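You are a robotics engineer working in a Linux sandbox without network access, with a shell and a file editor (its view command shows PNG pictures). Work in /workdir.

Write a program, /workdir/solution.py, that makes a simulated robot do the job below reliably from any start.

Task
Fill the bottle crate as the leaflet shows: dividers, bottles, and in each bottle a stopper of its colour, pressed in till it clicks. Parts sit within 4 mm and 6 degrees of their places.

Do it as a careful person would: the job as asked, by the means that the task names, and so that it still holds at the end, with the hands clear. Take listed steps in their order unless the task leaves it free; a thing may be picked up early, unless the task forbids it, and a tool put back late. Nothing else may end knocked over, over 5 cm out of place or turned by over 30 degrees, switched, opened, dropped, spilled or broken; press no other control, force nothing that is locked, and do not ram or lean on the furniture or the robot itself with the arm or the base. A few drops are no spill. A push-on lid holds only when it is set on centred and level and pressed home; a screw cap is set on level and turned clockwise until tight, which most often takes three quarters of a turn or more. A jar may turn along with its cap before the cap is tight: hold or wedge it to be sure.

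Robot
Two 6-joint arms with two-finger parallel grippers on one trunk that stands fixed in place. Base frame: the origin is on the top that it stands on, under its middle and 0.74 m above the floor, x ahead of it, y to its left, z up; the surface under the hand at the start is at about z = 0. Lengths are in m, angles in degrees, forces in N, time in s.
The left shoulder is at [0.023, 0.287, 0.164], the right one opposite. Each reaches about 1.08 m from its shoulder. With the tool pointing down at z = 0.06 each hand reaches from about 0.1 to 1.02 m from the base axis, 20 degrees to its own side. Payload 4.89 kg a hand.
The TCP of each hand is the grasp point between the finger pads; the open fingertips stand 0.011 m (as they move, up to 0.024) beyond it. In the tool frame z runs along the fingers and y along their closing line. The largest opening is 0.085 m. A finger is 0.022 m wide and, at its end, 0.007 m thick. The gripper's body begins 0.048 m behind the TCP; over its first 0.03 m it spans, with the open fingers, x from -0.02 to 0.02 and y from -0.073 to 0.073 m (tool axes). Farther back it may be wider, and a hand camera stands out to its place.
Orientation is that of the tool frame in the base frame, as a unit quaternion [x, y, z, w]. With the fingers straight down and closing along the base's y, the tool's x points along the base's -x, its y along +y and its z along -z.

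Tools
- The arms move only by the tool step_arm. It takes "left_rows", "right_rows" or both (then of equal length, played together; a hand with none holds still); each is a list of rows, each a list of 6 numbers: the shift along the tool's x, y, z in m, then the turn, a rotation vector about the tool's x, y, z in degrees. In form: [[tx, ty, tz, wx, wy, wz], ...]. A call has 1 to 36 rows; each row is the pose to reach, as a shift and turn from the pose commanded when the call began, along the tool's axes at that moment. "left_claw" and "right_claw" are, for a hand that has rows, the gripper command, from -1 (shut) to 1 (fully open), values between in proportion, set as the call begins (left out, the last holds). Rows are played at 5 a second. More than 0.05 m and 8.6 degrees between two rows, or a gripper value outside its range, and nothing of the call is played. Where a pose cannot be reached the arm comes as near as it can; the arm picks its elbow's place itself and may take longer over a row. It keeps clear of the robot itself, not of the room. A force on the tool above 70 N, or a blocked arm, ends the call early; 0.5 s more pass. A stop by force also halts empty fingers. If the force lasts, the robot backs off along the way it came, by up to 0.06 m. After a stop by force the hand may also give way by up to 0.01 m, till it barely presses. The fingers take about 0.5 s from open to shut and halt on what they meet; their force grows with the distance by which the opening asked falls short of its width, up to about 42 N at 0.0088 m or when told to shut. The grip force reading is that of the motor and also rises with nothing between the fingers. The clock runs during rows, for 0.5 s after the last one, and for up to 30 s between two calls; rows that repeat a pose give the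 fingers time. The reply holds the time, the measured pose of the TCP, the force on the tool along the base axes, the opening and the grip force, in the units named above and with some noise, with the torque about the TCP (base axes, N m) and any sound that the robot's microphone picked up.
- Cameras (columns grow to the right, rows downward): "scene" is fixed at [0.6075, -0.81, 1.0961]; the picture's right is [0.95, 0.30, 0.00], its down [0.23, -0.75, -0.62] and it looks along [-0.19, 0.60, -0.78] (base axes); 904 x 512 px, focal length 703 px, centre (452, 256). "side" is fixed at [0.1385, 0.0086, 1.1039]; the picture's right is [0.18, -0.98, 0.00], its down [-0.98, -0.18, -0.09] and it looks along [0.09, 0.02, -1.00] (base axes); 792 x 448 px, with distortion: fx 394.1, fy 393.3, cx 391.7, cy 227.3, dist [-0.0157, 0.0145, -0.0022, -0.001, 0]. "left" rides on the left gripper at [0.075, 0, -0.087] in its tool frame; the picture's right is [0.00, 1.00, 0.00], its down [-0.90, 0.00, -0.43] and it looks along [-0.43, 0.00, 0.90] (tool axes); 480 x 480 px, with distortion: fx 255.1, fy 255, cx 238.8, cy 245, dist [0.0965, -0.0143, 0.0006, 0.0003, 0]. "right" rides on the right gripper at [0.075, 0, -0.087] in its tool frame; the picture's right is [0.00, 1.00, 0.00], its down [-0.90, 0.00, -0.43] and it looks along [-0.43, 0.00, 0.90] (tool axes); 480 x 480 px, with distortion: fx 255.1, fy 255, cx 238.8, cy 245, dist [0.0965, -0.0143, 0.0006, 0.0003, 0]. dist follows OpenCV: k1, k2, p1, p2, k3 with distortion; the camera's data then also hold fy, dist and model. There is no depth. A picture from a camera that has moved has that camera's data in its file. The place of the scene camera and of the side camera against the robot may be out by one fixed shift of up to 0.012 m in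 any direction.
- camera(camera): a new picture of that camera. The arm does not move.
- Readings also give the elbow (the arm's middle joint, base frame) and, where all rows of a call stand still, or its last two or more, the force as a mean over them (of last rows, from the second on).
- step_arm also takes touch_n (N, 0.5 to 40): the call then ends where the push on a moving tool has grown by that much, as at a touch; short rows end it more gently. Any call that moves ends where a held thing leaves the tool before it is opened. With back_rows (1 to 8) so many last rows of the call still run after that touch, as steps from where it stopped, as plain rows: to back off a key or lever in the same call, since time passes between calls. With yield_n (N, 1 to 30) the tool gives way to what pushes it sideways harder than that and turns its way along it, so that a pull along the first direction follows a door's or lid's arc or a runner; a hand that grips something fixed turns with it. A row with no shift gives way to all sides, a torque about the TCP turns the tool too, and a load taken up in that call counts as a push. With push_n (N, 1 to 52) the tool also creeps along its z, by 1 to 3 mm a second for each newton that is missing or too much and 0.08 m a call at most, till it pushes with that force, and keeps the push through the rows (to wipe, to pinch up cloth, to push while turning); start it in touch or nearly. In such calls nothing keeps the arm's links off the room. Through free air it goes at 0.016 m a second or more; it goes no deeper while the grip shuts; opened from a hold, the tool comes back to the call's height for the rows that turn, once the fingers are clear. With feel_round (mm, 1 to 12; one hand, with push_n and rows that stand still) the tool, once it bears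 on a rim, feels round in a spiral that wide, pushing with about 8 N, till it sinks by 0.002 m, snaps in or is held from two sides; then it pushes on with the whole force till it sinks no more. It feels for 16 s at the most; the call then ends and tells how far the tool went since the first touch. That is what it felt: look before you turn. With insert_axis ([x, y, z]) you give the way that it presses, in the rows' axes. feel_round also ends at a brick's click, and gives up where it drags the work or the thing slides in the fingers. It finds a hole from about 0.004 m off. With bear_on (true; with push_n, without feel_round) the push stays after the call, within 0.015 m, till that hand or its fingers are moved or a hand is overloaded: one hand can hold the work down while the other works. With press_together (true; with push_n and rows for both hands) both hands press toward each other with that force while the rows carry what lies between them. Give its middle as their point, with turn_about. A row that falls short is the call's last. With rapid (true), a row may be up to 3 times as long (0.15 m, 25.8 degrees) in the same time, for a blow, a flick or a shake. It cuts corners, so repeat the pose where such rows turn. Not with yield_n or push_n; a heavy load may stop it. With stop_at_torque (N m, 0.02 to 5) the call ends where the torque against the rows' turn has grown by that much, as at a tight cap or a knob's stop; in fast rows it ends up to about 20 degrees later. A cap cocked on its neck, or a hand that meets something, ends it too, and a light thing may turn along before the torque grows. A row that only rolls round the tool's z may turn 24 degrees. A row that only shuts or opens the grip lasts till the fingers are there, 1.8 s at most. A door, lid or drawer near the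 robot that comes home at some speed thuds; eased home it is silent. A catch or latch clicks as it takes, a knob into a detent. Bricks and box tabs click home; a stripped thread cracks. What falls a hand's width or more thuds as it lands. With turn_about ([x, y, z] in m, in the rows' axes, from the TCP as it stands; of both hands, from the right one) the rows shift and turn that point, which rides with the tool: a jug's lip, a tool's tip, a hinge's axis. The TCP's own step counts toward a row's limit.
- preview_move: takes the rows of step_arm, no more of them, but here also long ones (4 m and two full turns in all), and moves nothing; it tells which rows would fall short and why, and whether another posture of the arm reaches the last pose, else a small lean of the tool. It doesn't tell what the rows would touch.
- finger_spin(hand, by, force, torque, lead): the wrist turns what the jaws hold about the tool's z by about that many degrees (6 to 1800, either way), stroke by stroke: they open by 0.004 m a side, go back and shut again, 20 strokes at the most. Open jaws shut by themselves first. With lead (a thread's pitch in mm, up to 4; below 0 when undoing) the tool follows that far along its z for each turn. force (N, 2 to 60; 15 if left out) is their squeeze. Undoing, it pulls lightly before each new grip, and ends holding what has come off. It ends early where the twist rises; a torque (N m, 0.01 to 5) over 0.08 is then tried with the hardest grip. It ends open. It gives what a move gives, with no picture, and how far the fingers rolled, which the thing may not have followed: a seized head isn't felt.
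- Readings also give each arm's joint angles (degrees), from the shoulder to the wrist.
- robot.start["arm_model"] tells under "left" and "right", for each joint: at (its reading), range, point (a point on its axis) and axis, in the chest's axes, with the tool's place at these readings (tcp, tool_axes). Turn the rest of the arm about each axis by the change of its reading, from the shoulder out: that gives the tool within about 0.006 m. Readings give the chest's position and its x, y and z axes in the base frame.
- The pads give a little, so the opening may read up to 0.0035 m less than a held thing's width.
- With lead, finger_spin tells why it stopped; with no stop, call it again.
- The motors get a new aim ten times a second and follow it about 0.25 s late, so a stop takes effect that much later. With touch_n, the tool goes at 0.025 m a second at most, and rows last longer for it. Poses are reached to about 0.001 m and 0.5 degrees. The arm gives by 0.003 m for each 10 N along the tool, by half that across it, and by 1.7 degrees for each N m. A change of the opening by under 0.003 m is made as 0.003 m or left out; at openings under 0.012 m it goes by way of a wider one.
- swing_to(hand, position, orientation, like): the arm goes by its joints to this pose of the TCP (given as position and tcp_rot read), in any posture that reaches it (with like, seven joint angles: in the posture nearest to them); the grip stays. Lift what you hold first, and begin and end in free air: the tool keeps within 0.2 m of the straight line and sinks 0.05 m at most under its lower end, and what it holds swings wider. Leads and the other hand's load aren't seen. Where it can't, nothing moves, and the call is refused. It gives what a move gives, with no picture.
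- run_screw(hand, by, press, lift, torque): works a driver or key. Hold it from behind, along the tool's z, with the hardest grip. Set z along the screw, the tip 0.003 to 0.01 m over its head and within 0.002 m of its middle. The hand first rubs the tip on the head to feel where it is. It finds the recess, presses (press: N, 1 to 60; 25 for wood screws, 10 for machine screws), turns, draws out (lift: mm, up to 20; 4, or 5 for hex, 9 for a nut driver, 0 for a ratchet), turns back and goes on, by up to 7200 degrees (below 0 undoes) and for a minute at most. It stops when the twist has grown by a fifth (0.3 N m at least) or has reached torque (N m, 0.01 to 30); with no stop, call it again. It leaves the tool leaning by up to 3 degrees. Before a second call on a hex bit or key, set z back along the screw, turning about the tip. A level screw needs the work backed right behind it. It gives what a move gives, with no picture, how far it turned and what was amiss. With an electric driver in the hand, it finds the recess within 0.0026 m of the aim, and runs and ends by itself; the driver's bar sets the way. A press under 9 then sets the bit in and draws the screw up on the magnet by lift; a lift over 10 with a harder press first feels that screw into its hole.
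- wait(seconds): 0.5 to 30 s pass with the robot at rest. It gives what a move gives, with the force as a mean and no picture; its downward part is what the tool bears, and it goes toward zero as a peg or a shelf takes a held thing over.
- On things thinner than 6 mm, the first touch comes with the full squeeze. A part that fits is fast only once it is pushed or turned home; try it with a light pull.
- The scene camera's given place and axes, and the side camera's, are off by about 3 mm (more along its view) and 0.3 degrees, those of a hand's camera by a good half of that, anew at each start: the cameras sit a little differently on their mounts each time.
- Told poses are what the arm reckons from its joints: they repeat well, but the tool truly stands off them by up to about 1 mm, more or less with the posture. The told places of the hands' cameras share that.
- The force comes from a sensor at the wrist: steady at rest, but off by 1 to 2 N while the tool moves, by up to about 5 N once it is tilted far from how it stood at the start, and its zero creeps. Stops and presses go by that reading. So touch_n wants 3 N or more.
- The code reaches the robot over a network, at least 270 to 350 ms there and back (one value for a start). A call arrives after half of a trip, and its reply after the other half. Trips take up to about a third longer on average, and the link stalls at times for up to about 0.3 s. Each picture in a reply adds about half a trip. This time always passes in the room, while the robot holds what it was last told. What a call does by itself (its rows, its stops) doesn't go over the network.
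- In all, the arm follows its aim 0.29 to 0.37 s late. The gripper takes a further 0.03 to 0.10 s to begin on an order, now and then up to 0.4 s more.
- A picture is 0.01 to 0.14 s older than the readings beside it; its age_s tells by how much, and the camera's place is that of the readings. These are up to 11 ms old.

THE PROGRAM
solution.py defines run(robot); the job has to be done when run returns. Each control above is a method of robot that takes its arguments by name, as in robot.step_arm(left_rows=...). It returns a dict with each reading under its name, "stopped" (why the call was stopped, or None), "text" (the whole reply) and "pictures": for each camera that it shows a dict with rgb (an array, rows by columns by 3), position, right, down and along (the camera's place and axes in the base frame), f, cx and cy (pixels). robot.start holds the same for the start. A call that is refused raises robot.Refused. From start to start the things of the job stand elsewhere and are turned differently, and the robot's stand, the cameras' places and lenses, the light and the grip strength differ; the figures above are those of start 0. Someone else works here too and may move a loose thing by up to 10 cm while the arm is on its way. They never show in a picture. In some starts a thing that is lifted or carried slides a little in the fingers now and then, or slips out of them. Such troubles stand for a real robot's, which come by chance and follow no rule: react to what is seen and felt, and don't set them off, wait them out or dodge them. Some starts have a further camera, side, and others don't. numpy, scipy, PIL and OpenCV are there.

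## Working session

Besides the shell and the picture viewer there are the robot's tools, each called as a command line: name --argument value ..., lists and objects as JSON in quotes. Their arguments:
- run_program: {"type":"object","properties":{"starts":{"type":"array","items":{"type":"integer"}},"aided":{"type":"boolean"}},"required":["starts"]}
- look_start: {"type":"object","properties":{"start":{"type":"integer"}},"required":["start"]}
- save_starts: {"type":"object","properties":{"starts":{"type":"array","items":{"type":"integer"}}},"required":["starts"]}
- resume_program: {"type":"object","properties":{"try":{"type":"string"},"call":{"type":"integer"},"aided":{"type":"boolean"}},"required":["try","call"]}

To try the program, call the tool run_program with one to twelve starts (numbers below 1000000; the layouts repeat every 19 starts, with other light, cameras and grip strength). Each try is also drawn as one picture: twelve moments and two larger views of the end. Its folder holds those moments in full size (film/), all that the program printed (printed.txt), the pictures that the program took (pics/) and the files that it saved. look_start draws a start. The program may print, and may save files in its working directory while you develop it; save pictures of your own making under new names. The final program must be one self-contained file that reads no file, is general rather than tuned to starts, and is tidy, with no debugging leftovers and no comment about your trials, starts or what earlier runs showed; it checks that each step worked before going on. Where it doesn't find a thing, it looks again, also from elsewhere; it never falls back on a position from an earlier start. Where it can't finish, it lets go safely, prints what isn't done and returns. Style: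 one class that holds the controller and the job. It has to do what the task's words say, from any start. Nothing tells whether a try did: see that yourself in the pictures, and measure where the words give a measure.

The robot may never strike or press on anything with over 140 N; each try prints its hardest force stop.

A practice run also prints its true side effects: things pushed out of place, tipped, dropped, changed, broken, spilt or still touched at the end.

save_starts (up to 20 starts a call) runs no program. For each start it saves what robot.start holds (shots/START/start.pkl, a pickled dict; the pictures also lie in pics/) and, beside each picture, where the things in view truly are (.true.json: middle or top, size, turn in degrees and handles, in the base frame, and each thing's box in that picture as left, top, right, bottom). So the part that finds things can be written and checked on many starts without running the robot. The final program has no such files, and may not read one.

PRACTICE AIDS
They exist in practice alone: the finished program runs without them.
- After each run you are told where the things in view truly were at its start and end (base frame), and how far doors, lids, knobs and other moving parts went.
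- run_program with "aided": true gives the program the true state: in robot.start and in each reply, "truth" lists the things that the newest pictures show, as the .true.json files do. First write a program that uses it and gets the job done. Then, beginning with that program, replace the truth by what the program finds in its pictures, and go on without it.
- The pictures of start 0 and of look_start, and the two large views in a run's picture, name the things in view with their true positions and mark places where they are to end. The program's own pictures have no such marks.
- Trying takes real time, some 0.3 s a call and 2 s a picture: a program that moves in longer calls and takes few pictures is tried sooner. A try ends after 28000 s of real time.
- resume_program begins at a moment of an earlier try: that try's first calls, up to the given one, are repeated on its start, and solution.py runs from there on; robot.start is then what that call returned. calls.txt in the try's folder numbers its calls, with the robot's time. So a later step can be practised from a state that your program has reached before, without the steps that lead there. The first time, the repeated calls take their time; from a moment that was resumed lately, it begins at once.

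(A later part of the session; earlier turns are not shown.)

```bash
cd /workdir && cat src/00_head.py src/10_arm.py && wc -l src/*.py && cat mk
```

```text
"""Fills the liqueur crate as its leaflet shows: dividers, bottles, stoppers."""
import collections
import functools
import itertools
import re
from types import SimpleNamespace

import cv2
import numpy as np
from scipy import ndimage
from scipy.optimize import least_squares
from scipy.spatial.transform import Rotation


class CrateFiller:
    """Controller and job. Lengths are in m, angles in degrees, poses are 4 x 4 matrices.

    The hand cameras keep a map of the things on the table. Each part is measured from close by before
    it is taken, and again together with its seat before it goes in by touch. A step that does not work
    out raises RuntimeError; the job then looks again and retries.

    The records that are passed around:
        thing   an entry of the map: kind, colour and pose; packed once it sits in the crate, askew if
                it has fallen and may rest in any pose
        view    a picture of a hand's camera, with the pose of its lens
        load    what a hand holds: the thing, the hold, and grip, the thing's pose in the tool frame
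        seat    a step of the leaflet: a sort of part and its pose in the crate
        target  a pose in the base frame at which a part can be set down
        option  a short track of tool poses for one hand, with its cost
    """

    HANDS = ("left", "right")

    # The arm's links.
    SHOULDER_HEIGHT, UPPER_ARM, FOREARM = 0.164, 0.425, 0.392
    WRIST_SIDE, WRIST_LINK, WRIST_TO_TCP = 0.134, 0.1, 0.242
    FULL_OPENING = 0.085

    # Angles of shoulder and elbow that hold the hand high over the table.
    HIGH_POSTURES = ((0, 85), (-20, 100), (-12, 70), (15, 45), (-38, 105), (-20, 50))

    # The light side face of a finger's pad in the tool frame, with the fingers fully open.
    PAD_Y, PAD_Z = (0.044, 0.0491), (-0.0268, 0.0069)

    # The parts. Round ones are given as (radius, height) from the foot up.
    CRATE = np.array([0.204, 0.142, 0.07])
    CRATE_FLOOR, CRATE_WALL, CELL_PITCH = 0.008, 0.012, 0.062
    DIVIDER = np.array([0.127, 0.006, 0.064])
    RACK = np.array([0.1, 0.096, 0.026])
    RACK_FLOOR = 0.012
    BLOCK = np.array([0.17, 0.118, 0.02])
    LEAFLET = np.array([0.42, 0.186, 0.265])
    BOTTLE_BODY = ((0.0238, 0), (0.025, 0.003), (0.025, 0.088), (0.0244, 0.0955), (0.0222, 0.103),
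                   (0.0195, 0.109), (0.0153, 0.1142))
    BOTTLE_NECK = ((0.013, 0.117), (0.0147, 0.142), (0.0142, 0.15))
    BOTTLE_MOUTH = ((0.0088, 0.15),)
    STOPPER_HEAD = ((0.015, 0.014), (0.015, 0.0278), (0.0135, 0.03))
    STOPPER_SHANK = ((0.0075, 0), (0.009, 0.002), (0.009, 0.014))
    STOPPER_LYING_TILT, STOPPER_SEAT = 62, 0.136

    # The table's brown as log(g^2 / (r b)) and log(r / b) / 2, before a camera's own cast is known.
    TABLE_TONE = (-0.14, 0.23)
    PALE = {"wood", "cream", "milk", "paper"}

    # Where a part is tried, in mm along the tool's x and y, until it finds its seat.
    ACROSS_GROOVE = ((0, 0), (0, 1.3), (0, -1.3), (0, 2.4), (0, -2.4))
    ROUND_MOUTH = ((0, 0), (2, 0), (-2, 0), (0, 2), (0, -2), (4, 0), (-4, 0))

    # The leaflet's columns from left to right, which is also the order of its steps.
    COLUMNS = ("cream", "red", "green")

    # The sorts of parts, as kind and colour. There are two of each.
    PARTS = (("divider", None), *itertools.product(("bottle", "stopper"), COLUMNS))

    # The things on the table, from the smallest up.
    KINDS = ("stopper", "divider", "bottle", "rack", "block", "crate", "leaflet")

    def __init__(self, robot):
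        self.robot = robot
        self.state = robot.start
        model = robot.start["arm_model"]
        self.foot = {h: np.array(model[h]["point"][0]) * [1, 1, 0] for h in self.HANDS}
        self.mirror = {"left": np.array([1.0, -1, 1]), "right": np.ones(3)}
        self.joint_range = {h: np.delete(model[h]["range"], 2, axis=0).T for h in self.HANDS}
        self.aim = {h: self.measured(h) for h in self.HANDS}
        self.told_mount = {h: np.linalg.solve(self.aim[h], self.lens_pose(robot.start["pictures"][h]))
                           for h in self.HANDS}
        self.mount = dict(self.told_mount)
        self.rays = {h: self.rays_of(robot.start["pictures"][h]) for h in self.HANDS}
        self.mount_trust = dict.fromkeys(self.HANDS, 0.7)
        self.held = dict.fromkeys(self.HANDS)
        self.random = np.random.default_rng(0)
        self.things = []
        self.surveyed = False
        self.fallen = set()
        self.lost = None
        self.crate_frame = self.pose(yaw=-90)
        self.table_tones = {h: [] for h in self.HANDS}
        self.serial = itertools.count()
        self.clicks = 0
        self.last_pose = None
        self.failed_poses = []
        self.hold_uses = collections.Counter()
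        self.cells = np.stack(np.meshgrid(np.arange(0, 0.85, 0.02), np.arange(-0.8, 0.9, 0.02), [0.02],
                                          indexing="ij"), axis=-1)[:, :, 0]
        self.unseen = np.ones(self.cells.shape[:2])
        self.table_votes = np.zeros((2, *self.unseen.shape))
        self.table_edges = np.zeros((2, 2))
        self.walls = np.max([self.arm_extent(h) for h in self.HANDS], axis=0) + 0.03

    # ------------------------------------------------------------------ poses

    @staticmethod
    def pose(position=(0, 0, 0), yaw=0.0, pitch=0.0):
        """A frame turned about z by yaw, then about its own y by pitch."""
        frame = np.eye(4)
        frame[:3, :3] = Rotation.from_euler("ZY", [yaw, pitch], degrees=True).as_matrix()
        frame[:3, 3] = position
        return frame

    @classmethod
    def tool_pose(cls, position, yaw=0.0, lean=0.0):
        """The tool pointing down; with lean above 0 its fingers swing to the camera's side."""
        return cls.pose(position, yaw, 180 + lean)

    @classmethod
    def raised(cls, frame, height):
        return cls.pose((0, 0, height)) @ frame

    @classmethod
    def backed_off(cls, frame, distance):
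        return frame @ cls.pose((0, 0, -distance))

    @staticmethod
    def apply(frame, points):
        return np.asarray(points, float) @ frame[:3, :3].T + frame[:3, 3]

    @staticmethod
    def offset(start, end):
        """Shift and rotation vector that lead from one pose to another, in the first one's axes."""
        step = np.linalg.solve(start, end)
        return np.r_[step[:3, 3], Rotation.from_matrix(step[:3, :3]).as_rotvec(degrees=True)]

    @staticmethod
    def displaced(frame, offset):
        step = np.eye(4)
        step[:3, :3] = Rotation.from_rotvec(offset[3:], degrees=True).as_matrix()
        step[:3, 3] = offset[:3]
        return frame @ step

    @classmethod
    def between(cls, start, end, shares):
        offset = cls.offset(start, end)
        return np.array([cls.displaced(start, offset * share) for share in shares])

    @staticmethod
    def yaw_of(frame):
        return np.degrees(np.arctan2(-frame[0, 1], frame[1, 1]))

    @staticmethod
    def tilt_of(frame):
        return np.degrees(np.arccos(np.clip(frame[..., 2, 2], -1, 1)))

    # ------------------------------------------------------------------ kinematics

    def joints_for(self, hand, poses):
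        """Joint angles (elbow up) for a stack of tool poses; NaN where out of reach."""
        poses = np.reshape(poses, (-1, 4, 4))
        mirror = self.mirror[hand]
        tool_x, tool_z = poses[:, :3, 0] * mirror, poses[:, :3, 2] * mirror
        wrist = (poses[:, :3, 3] - self.foot[hand]) * mirror - self.WRIST_TO_TCP * tool_z
        with np.errstate(invalid="ignore"):
            pan = (np.arctan2(wrist[:, 1], wrist[:, 0])
                   - np.arcsin(self.WRIST_SIDE / np.hypot(wrist[:, 0], wrist[:, 1])))
            out = np.c_[np.cos(pan), np.sin(pan), 0 * pan]
            side = np.c_[-np.sin(pan), np.cos(pan), 0 * pan]
            link = np.cross(tool_z, side)
            link /= np.linalg.norm(link, axis=1, keepdims=True)
            end = wrist - self.WRIST_LINK * link
            far, high = np.sum(end * out, 1), end[:, 2] - self.SHOULDER_HEIGHT
            upper, fore = self.UPPER_ARM, self.FOREARM
            elbow = np.arccos((far ** 2 + high ** 2 - upper ** 2 - fore ** 2) / (2 * upper * fore))
            lift = np.arctan2(far, high) - np.arctan2(fore * np.sin(elbow),
                                                      upper + fore * np.cos(elbow))
            bend = lift + elbow - np.arctan2(-link[:, 2], np.sum(link * out, 1))
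            swing = np.arccos(np.sum(tool_z * side, 1))
            roll = np.arctan2(np.sum(tool_x * np.cross(link, tool_z), 1), -np.sum(tool_x * link, 1))
            joints = np.degrees(np.c_[pan, lift, elbow, bend, swing, roll])
            low, high = self.joint_range[hand]
            usable = np.all((joints > low + 3) & (joints < high - 3), axis=1)
            usable &= (np.abs(joints[:, 2] - 80) < 68) & (np.abs(joints[:, 4] - 90) < 68)
        joints[~usable] = np.nan
        return joints

    def skeleton(self, hand, joints):
        """Tool poses, and the links as (start, end, radius), for a stack of joint angles."""
        pan, lift, elbow, bend, swing, roll = np.radians(np.reshape(joints, (-1, 6))).T[..., None]
        mirror, up = self.mirror[hand], np.array([0, 0, 1.0])
        out = np.c_[np.cos(pan), np.sin(pan), 0 * pan] * mirror
        side = np.c_[-np.sin(pan), np.cos(pan), 0 * pan] * mirror
        foot = self.foot[hand] + 0 * out
        shoulder = foot + self.SHOULDER_HEIGHT * up
        knee = shoulder + self.UPPER_ARM * (np.sin(lift) * out + np.cos(lift) * up)
        end = knee + self.FOREARM * (np.sin(lift + elbow) * out + np.cos(lift + elbow) * up)
        pitch = lift + elbow - bend
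        link = np.cos(pitch) * out - np.sin(pitch) * up
        below = -np.sin(pitch) * out - np.cos(pitch) * up
        tool_z = np.sin(swing) * below + np.cos(swing) * side
        across = np.sin(swing) * side - np.cos(swing) * below
        tool_x = np.sin(roll) * across - np.cos(roll) * link
        corner = end + self.WRIST_SIDE * side
        wrist = corner + self.WRIST_LINK * link
        poses = np.tile(np.eye(4), (len(out), 1, 1))
        poses[:, :3] = np.stack([tool_x, np.cross(tool_z, tool_x), tool_z,
                                 wrist + self.WRIST_TO_TCP * tool_z], axis=2)
        links = [(foot + 0.03 * up, shoulder, 0.068),
                 (shoulder, shoulder + 0.138 * side, 0.082),
                 (shoulder + 0.138 * side, knee + 0.138 * side, 0.055),
                 (knee + 0.02 * side, knee + 0.15 * side, 0.064),
                 (knee + 0.007 * side, end + 0.007 * side, 0.069),
                 (end, corner, 0.047),
                 (corner - 0.02 * link, wrist, 0.047),
                 (wrist - 0.02 * tool_z, wrist + 0.1 * tool_z, 0.045)]
        return poses, links

    def measured(self, hand):
        frame = self.pose(self.state[hand + "_position"])
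        frame[:3, :3] = Rotation.from_quat(self.state[hand + "_tcp_rot"]).as_matrix()
        return frame

    def joints(self, hand):
        return np.delete(self.state[hand + "_joint angles"], 2).astype(float)

    def opening(self, hand):
        return self.state[hand + "_gripper_width"]

    @staticmethod
    def fingertip(opening):
        """How far the fingertips stand beyond the TCP at this opening."""
        return 0.024 - 0.057 * (1 - np.sqrt(1 - ((opening / 2 - 0.005) / 0.057) ** 2))

    # ------------------------------------------------------------------ clearance

    @classmethod
    def gripper_spheres(cls, opening):
        """The gripper with its camera as rows of x, y, z and radius, in the tool frame."""
        tip, half = cls.fingertip(opening), opening / 2
        spheres = [(0, 0, z, 0.04) for z in (-0.105, -0.135)]
        spheres += [(0, y, -0.071, 0.024) for y in (-0.02, 0, 0.02)]
        spheres += [(0.08, y, -0.094, 0.021) for y in (-0.012, 0.012)]
        spheres += [(-0.044, y, z, 0.02) for y in (-0.015, 0.015) for z in (-0.087, -0.108)]
        for s in (-1, 1):
            spheres += [(x, s * (half + r), tip - z, r) for x in (-0.0075, 0, 0.0075)
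                        for z, r in ((0.0035, 0.004), (0.011, 0.0048), (0.02, 0.006), (0.03, 0.007))]
            spheres += [(x, s * (half + y), tip - 0.046, 0.012)
                        for x in (-0.008, 0.008) for y in (0.008, 0.021)]
            spheres += [(0, s * (half / 2 + 0.035), tip / 2 - 0.058, 0.02),
                        (0, s * 0.053, -0.085, 0.02)]
        return np.array(spheres)

    @staticmethod
    def part_spheres(thing):
        """A part as spheres in its own frame."""
        if thing.kind == "bottle":
            return np.array([(0, 0, z, 0.025) for z in (0.025, 0.05, 0.07, 0.09)]
                            + [(x, y, 0.008, 0.008) for x in (-0.012, 0.012) for y in (-0.012, 0.012)]
                            + [(0, 0, 0.137, 0.016)])
        if thing.kind == "stopper":
            return np.array([(0, 0, 0.009, 0.009), (0, 0, 0.02, 0.015)])
        return np.array([(x, 0, z, 0.004) for x in np.linspace(-0.06, 0.06, 7)
                         for z in (0.004, 0.032, 0.06)])

    def solids_of(self, thing):
        """A thing as rounded boxes: (frame, half sizes, radius)."""
        def box(size):
            return [(thing.pose @ self.pose((0, 0, size[2] / 2)), size / 2, 0)]

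        def rod(low, high, radius):
            return thing.pose @ self.pose((0, 0, (low + high) / 2)), (0, 0, (high - low) / 2), radius

        if thing.kind == "bottle":
            return [rod(0.015, 0.09, 0.026), rod(0.11, 0.144, 0.016)]
        if thing.kind == "stopper":
            return [rod(0.009, 0.015, 0.009),
                    (thing.pose @ self.pose((0, 0, 0.022)), (0.005, 0.005, 0), 0.0105)]
        if thing.kind == "leaflet":
            length, depth, height = self.LEAFLET
            slope = self.pose((0, 0, height / 2), 90, -np.degrees(np.arctan2(height, depth)))
            return [(thing.pose @ slope, (np.hypot(depth, height) / 2, length / 2, 0), 0.004),
                    (thing.pose @ self.pose((0, depth / 4, 0.06)), (length / 2, depth / 4, 0.06), 0)]
        return box({"crate": self.CRATE, "divider": self.DIVIDER,
                    "rack": self.RACK, "block": self.BLOCK}[thing.kind])

    def fixed_solids(self):
        """The mast between the two arms: its foot, its plate, its leaning rod and its head."""
        return [(self.pose((0, 0, 0.02)), (0.02, 0.02, 0.03), 0.035),
                (self.pose((-0.02, 0, 0.1)), (0.092, 0.03, 0.017), 0.003),
                (self.pose((-0.107, 0, 0.55), 0, -13.4), (0, 0, 0.47), 0.028),
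                (self.pose((-0.13, 0, 0.9)), (0, 0, 0.2), 0.12)]

    def arm_spheres(self, hand, joints, opening, load=None):
        """Spheres that cover the links and those that cover gripper and load, and the links."""
        poses, links = self.skeleton(hand, joints)
        body = []
        for start, end, radius in links[1:]:
            count = int(np.linalg.norm(end[0] - start[0]) / 0.045) + 2
            centres = np.linspace(start, end, count, axis=1)
< truncated lines 308-375 >
                 for link in far_links[:1 if other is None else None]]
        result[usable] = np.min(gaps, axis=0)
        return result

    def can_swing(self, hand, pans, load=None):
        """Which of these angles the shoulder gets to without sweeping through a tall thing."""
        every = np.arange(-180, 181)
        start, end, radius = self.skeleton(hand, every[:, None] * np.eye(6)[0])[1][1]
        room = self.room_at(np.linspace(start, end, 8), [load and load.thing]).min(axis=0) - radius
        now = self.joints(hand)[0]
        blocked = every[room < min(0.006, np.interp(now, every, room) - 0.001)]
        low, high = max(blocked[blocked < now], default=-180), min(blocked[blocked > now], default=180)
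        return (pans > low) & (pans < high)

    def other(self, hand):
        return self.HANDS[1 - self.HANDS.index(hand)]

    # ------------------------------------------------------------------ paths

    @staticmethod
    def joint_line(start, end, step=2.0):
        span = np.max(np.abs(end - start) * [1, 1, 1, 0.5, 0.5, 0.25])
        return np.linspace(start, end, int(span / step) + 2)

    def find_path(self, hand, start, goal, **scene):
        """Corners of a free path in joint space, or None. A bottle stays upright on it."""
        load = scene.get("load")
        ends = self.clearance(hand, [start, goal], **scene)
        if ends[1] < 0:
            return None
        needs = np.minimum(ends - 0.002, 0.02)

        def free(a, b):
            line = self.joint_line(a, b)
            poses = self.skeleton(hand, line)[0]
            usable = np.all(np.abs(self.joints_for(hand, poses) - line) < 1, axis=1)
            if not usable[-1] or not usable[np.argmax(usable):].all():
                return False
            if load is not None and load.thing.kind == "bottle":
                tilts = self.tilt_of(poses @ load.grip)
                if tilts.max() > max(10, tilts[0] + 1, tilts[-1] + 1):
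                    return False
            away = np.linalg.norm(poses[:, None, :3, 3] - tips, axis=2)
            wanted = np.minimum(0.02, np.min(needs + 0.1 * np.maximum(away - 0.03, 0), axis=1))
            return np.all(self.clearance(hand, line, **scene) >= wanted)

        first, last = self.skeleton(hand, [start, goal])[0]
        tips = np.array([first[:3, 3], last[:3, 3]])
        if free(start, goal):
            return [start, goal]
        for height in np.arange(max(tips[:, 2]), 0.5, 0.035):
            a, b = self.joints_for(hand, [self.raised(p, height - p[2, 3]) for p in (first, last)])
            if not np.isnan(a + b).any() and free(a, b) and free(start, a) and free(b, goal):
                return [start, a, b, goal]
        trees = [[[start]], [[goal]]]
        for _ in range(250):
            via = self.random_posture(hand, start, goal)
            if self.clearance(hand, via, **scene)[0] < 0.02:
                continue
            joined = []
            for tree in trees:
                nearest = sorted(tree, key=lambda path: np.abs(path[-1] - via)[:3].sum())[:2]
                branch = next((path for path in [tree[0]] + nearest[:len(tree) - 1]
                               if free(path[-1], via)), None)
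                if branch is not None:
                    tree.append(branch + [via])
                    joined.append(branch)
            if len(joined) == 2:
                return joined[0] + [via] + joined[1][::-1]
        return None

    def random_posture(self, hand, start, goal):
        """A posture near one of the two given ones, or a high one between them."""
        share = np.clip(self.random.uniform(-0.5, 1.5), 0, 1)
        near = start + share * (goal - start)
        via = near + self.random.normal(size=6) * [20, 15, 20, 0, 0, 40] * self.random.uniform(0.2, 1.3)
        if self.random.uniform() < 0.4:
            via[1:3] = self.random.choice(self.HIGH_POSTURES)
        low, high = self.joint_range[hand]
        via = np.clip(via, low + 4, high - 4)
        via[3] += via[1] + via[2] - near[1] - near[2]
        return via

    # ------------------------------------------------------------------ moving

    def play(self, hand, poses, opening=None, **options):
        """Moves the tool through the poses, one a row. Returns why it stopped, or None."""
        stopped = None
        while len(poses) and not stopped:
            rows = np.array([self.offset(self.aim[hand], pose) for pose in poses[:36]])
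            count = np.argmax(np.r_[np.linalg.norm(rows[:, 3:], axis=1) > 170, True])
            part, poses = poses[:count], poses[count:]
            call = {hand + "_rows": rows[:count].tolist()}
            if opening is not None:
                call[hand + "_claw"] = float(np.clip(2 * opening / self.FULL_OPENING - 1, -1, 1))
            self.state = self.robot.step_arm(**call, **options)
            stopped = self.state["stopped"]
            self.clicks += bool(re.search(r"heard:.*(snap|click)", self.state["text"]))
            strayed = np.linalg.norm(self.offset(part[-1], self.measured(hand))[:3]) > 0.0025
            self.aim[hand] = self.measured(hand) if stopped or strayed else part[-1]
        load = self.held[hand]
        if load and self.opening(hand) < 0.6 * load.hold.width:
            load.thing.pose = self.aim[hand] @ load.grip
            self.lose(hand, load, "slipped out of the fingers")
        return stopped

    def lose(self, hand, load, how):
        """Notes that a part has fallen, and ends the present step."""
        self.held[hand], self.lost = None, (hand, load)
        self.fallen.add((load.thing.kind, load.thing.colour))
        self.forget(load.thing)
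        raise RuntimeError(f"the {load.thing.kind} {how}")

    def move(self, hand, goal, stride=0.025, **options):
        """A straight move that starts and ends gently."""
        offset = self.offset(self.aim[hand], goal)
        count = int(1.5 * max(np.linalg.norm(offset[:3]) / stride, np.linalg.norm(offset[3:]) / 8)) + 1
        t = np.arange(1, count + 1) / count
        return self.play(hand, self.between(self.aim[hand], goal, t * t * (3 - 2 * t)), **options)

    def feel(self, hand, goals, stride, touch):
        """A slow move to a pose, or through several, that ends at a touch. Returns the way left."""
        corners, poses = [self.aim[hand], *np.reshape(goals, (-1, 4, 4))], []
        for start, end in zip(corners, corners[1:]):
            count = int(np.linalg.norm(self.offset(start, end) / [1, 1, 1, 600, 600, 600]) / stride) + 1
            poses += list(self.between(start, end, np.arange(1, count + 1) / count))
        stopped = self.play(hand, poses, touch_n=touch)
        return np.linalg.norm(self.offset(self.aim[hand], corners[-1])[:3]) if stopped else 0

    def set_fingers(self, hand, opening):
        self.play(hand, [self.aim[hand]] * 3, opening)

    def accepts(self, hand, path):
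        """Whether the robot's own check lets the arm go along a path."""
        line = np.concatenate([self.joint_line(a, b) for a, b in zip(path, path[1:])])
        picks = np.unique(np.linspace(0, len(line) - 1, 36).astype(int))
        rows = np.array([self.offset(self.aim[hand], p) for p in self.skeleton(hand, line[picks])[0]])
        for before, turn in zip(rows[:, 3:], rows[1:, 3:]):
            if np.linalg.norm(turn - before) > 180:
                turn -= 360 * self.unit(turn)
        try:
            return "fall short" not in self.robot.preview_move(**{hand + "_rows": rows.tolist()})["text"]
        except self.robot.Refused:
            return False

    def follow(self, hand, path, opening=None):
        """Plays a path that is given by its corners in joint space."""
        stride = 0.03 if self.held[hand] else 0.045
        poses = []
        for start, end in zip(path, path[1:]):
            fine = self.skeleton(hand, np.linspace(start, end, 121))[0]
            shift = np.linalg.norm(np.diff(fine[:, :3, 3], axis=0), axis=1)
            turn = Rotation.from_matrix(fine[:-1, :3, :3].transpose(0, 2, 1) @ fine[1:, :3, :3])
            rows = np.r_[0, np.cumsum(np.maximum(shift / stride, np.degrees(turn.magnitude()) / 7.5))]
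            if rows[-1] > 0.01:
                pace = np.r_[0.35, 0.7, np.ones(max(int(np.ceil(rows[-1] - 2.1)), 0)), 0.7, 0.35]
                shares = np.interp(np.cumsum(pace) / pace.sum(), rows / rows[-1], np.linspace(0, 1, 121))
                poses += list(self.skeleton(hand, start + shares[:, None] * (end - start))[0])
        if not poses:
            poses = [self.aim[hand]] * (opening is not None)
        if not poses:
            return
        stopped = self.play(hand, poses, opening)
        if stopped or np.linalg.norm(self.measured(hand)[:3, 3] - poses[-1][:3, 3]) > 0.006:
            raise RuntimeError(f"the {hand} arm did not get where it was sent: {stopped}")

    def posture(self, hand):
        """The joint angles of the pose last commanded."""
        joints = self.joints_for(hand, self.aim[hand])[0]
        return self.joints(hand) if np.isnan(joints[0]) else joints

    def rest_postures(self, hand):
        """Postures with the hand high up, those nearest to the present one first."""
        now = self.posture(hand)
        postures = np.array([(pan, lift, elbow, lift + elbow, 90, np.clip(now[5], -150, 150))
                             for pan in range(-150, 121, 15)
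                             for lift, elbow in self.HIGH_POSTURES])
        postures = postures[self.can_swing(hand, postures[:, 0])]
        postures = postures[self.clearance(hand, postures, other=None) > 0.015]
        return postures[np.argsort(np.abs(postures - now)[:, :3] @ [1, 0.5, 0.25])]

    def room_for(self, hand, joints, **scene):
        """A path that takes the other arm clear of these postures, or None."""
        second = self.other(hand)
        alone = np.minimum(self.clearance(hand, joints, other=None, **scene), 0.025)

        def gaps(posture):
            return self.clearance(hand, joints, other=posture, **scene)

        def lets_pass(posture):
            return np.all(gaps(posture) >= np.minimum(alone, 0.001))

        now = self.posture(second)
        lack = np.max(alone - gaps(now))
        if lack > 0:
            postures = self.rest_postures(second)
            postures = postures[self.clearance(second, postures) > 0.015]
            lacks = np.array([np.max(alone - gaps(posture)) for posture in postures])
            for index in np.argsort(np.ceil(np.maximum(lacks, 0) / 0.005), kind="stable")[:4]:
                if lacks[index] < lack and lets_pass(postures[index]):
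                    path = self.find_path(second, now, postures[index])
                    if path and self.accepts(second, path):
                        return path
        return [now] if lets_pass(now) else None

    def rate(self, hand, tracks, **scene):
        """The cost of each track, a row of tool poses: lower with more room, infinite if blocked."""
        count, length = tracks.shape[:2]
        joints = self.joints_for(hand, tracks)
        joints[~self.can_swing(hand, joints[:, 0], scene.get("load"))] = np.nan
        gaps = self.clearance(hand, joints, other=None, **scene).reshape(count, length).min(axis=1)
        costs = (np.abs(joints[::length] - self.posture(hand)) @ [2, 1, 1, 1, 1, 1.5]) / 1000
        costs += 1.5 * np.clip(1 - gaps / 0.025, 0, 1) ** 2 + (180 - self.tilt_of(tracks[:, -1])) / 60
        for failed_hand, failed in self.failed_poses:
            alike = np.linalg.norm((tracks[:, 0] - failed)[:, :3] * [1, 1, 1, 10], axis=(1, 2)) < 0.5
            costs += alike * (failed_hand == hand)
        return np.where(gaps > 0.003, costs, np.inf)

    @staticmethod
    def option(hand, track, cost, opening=None, ignore=(), onward=None, **more):
        """Something that a hand could go and do.

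        track: the tool poses that it takes. opening: that of the fingers, if it is to change.
        ignore: the things that it may touch there. onward: the pose to which it goes afterwards.
        """
        return SimpleNamespace(hand=hand, track=track, cost=cost, opening=opening, ignore=ignore,
                               onward=track[0] if onward is None else onward, **more)

    def go_to_best(self, options):
        """Takes a hand to the start of the cheapest option's track that has a free path.

        The other arm makes room if it has to. Returns that option, or None.
        """
        effort = dict.fromkeys(self.HANDS, 0)
        for option in sorted(options, key=lambda o: o.cost):
            hand, opening, ignore = option.hand, option.opening, option.ignore
            if np.isinf(option.cost) or effort[hand] >= 48:
                continue
            start, track = self.posture(hand), self.joints_for(hand, option.track)
            scene = dict(opening=opening, load=self.held[hand])
            least_room = self.room_for(hand, np.r_[[start], track], ignore=ignore, **scene)
            alone = least_room and self.find_path(hand, start, track[0], other=None, **scene)
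            effort[hand] += 8 if least_room else 1
            if not alone:
                continue
            way = np.concatenate([*(self.joint_line(a, b, 8) for a, b in zip(alone, alone[1:])), track])
            onward = self.joints_for(hand, option.onward)[0]
            for needed in (np.r_[way, self.joint_line(track[0], onward, 8)], way, None):
                room = least_room if needed is None else self.room_for(hand, needed, ignore=ignore, **scene)
                path = room and self.find_path(hand, start, track[0], other=room[-1], **scene)
                if path:
                    self.follow(self.other(hand), room)
                    if not self.accepts(hand, [*path, track[-1]]):
                        break
                    self.last_pose = hand, option.track[0]
                    self.follow(hand, path, opening)
                    return option
        return None
   163 src/00_head.py
   470 src/10_arm.py
    97 src/20_view.py
    37 src/25_colour.py
   311 src/30_find.py
   199 src/35_fit.py
   159 src/40_survey.py
   532 src/50_job.py
     4 src/90_run.py
    28 src/dev_armprobe.py
    57 src/dev_collect.py
    53 src/dev_common.py
    42 src/dev_div_only.py
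    18 src/dev_drag_tail.py
    18 src/dev_drop_tail.py
    17 src/dev_dropdiv_tail.py
    10 src/dev_ext_only.py
    15 src/dev_housing_only.py
    11 src/dev_lean_tail.py
    23 src/dev_probe.py
    34 src/dev_real_only.py
    30 src/dev_selfprobe.py
    27 src/dev_shoulderprobe.py
    12 src/dev_tilt_tail.py
    87 src/dev_truth.py
    39 src/dev_truth_only.py
  2493 total
#!/bin/bash
# usage: ./mk [devtail [extra]]
cd /workdir
cat src/[0-8]*.py > core.py
if [ -n "$2" ]; then cat core.py src/dev_common.py src/dev_$1_only.py src/dev_$2_tail.py > solution.py
elif [ -n "$1" ]; then cat core.py src/dev_common.py src/dev_$1_only.py > solution.py; else cat core.py src/90_run.py > solution.py; fi
python3 -m py_compile solution.py
```

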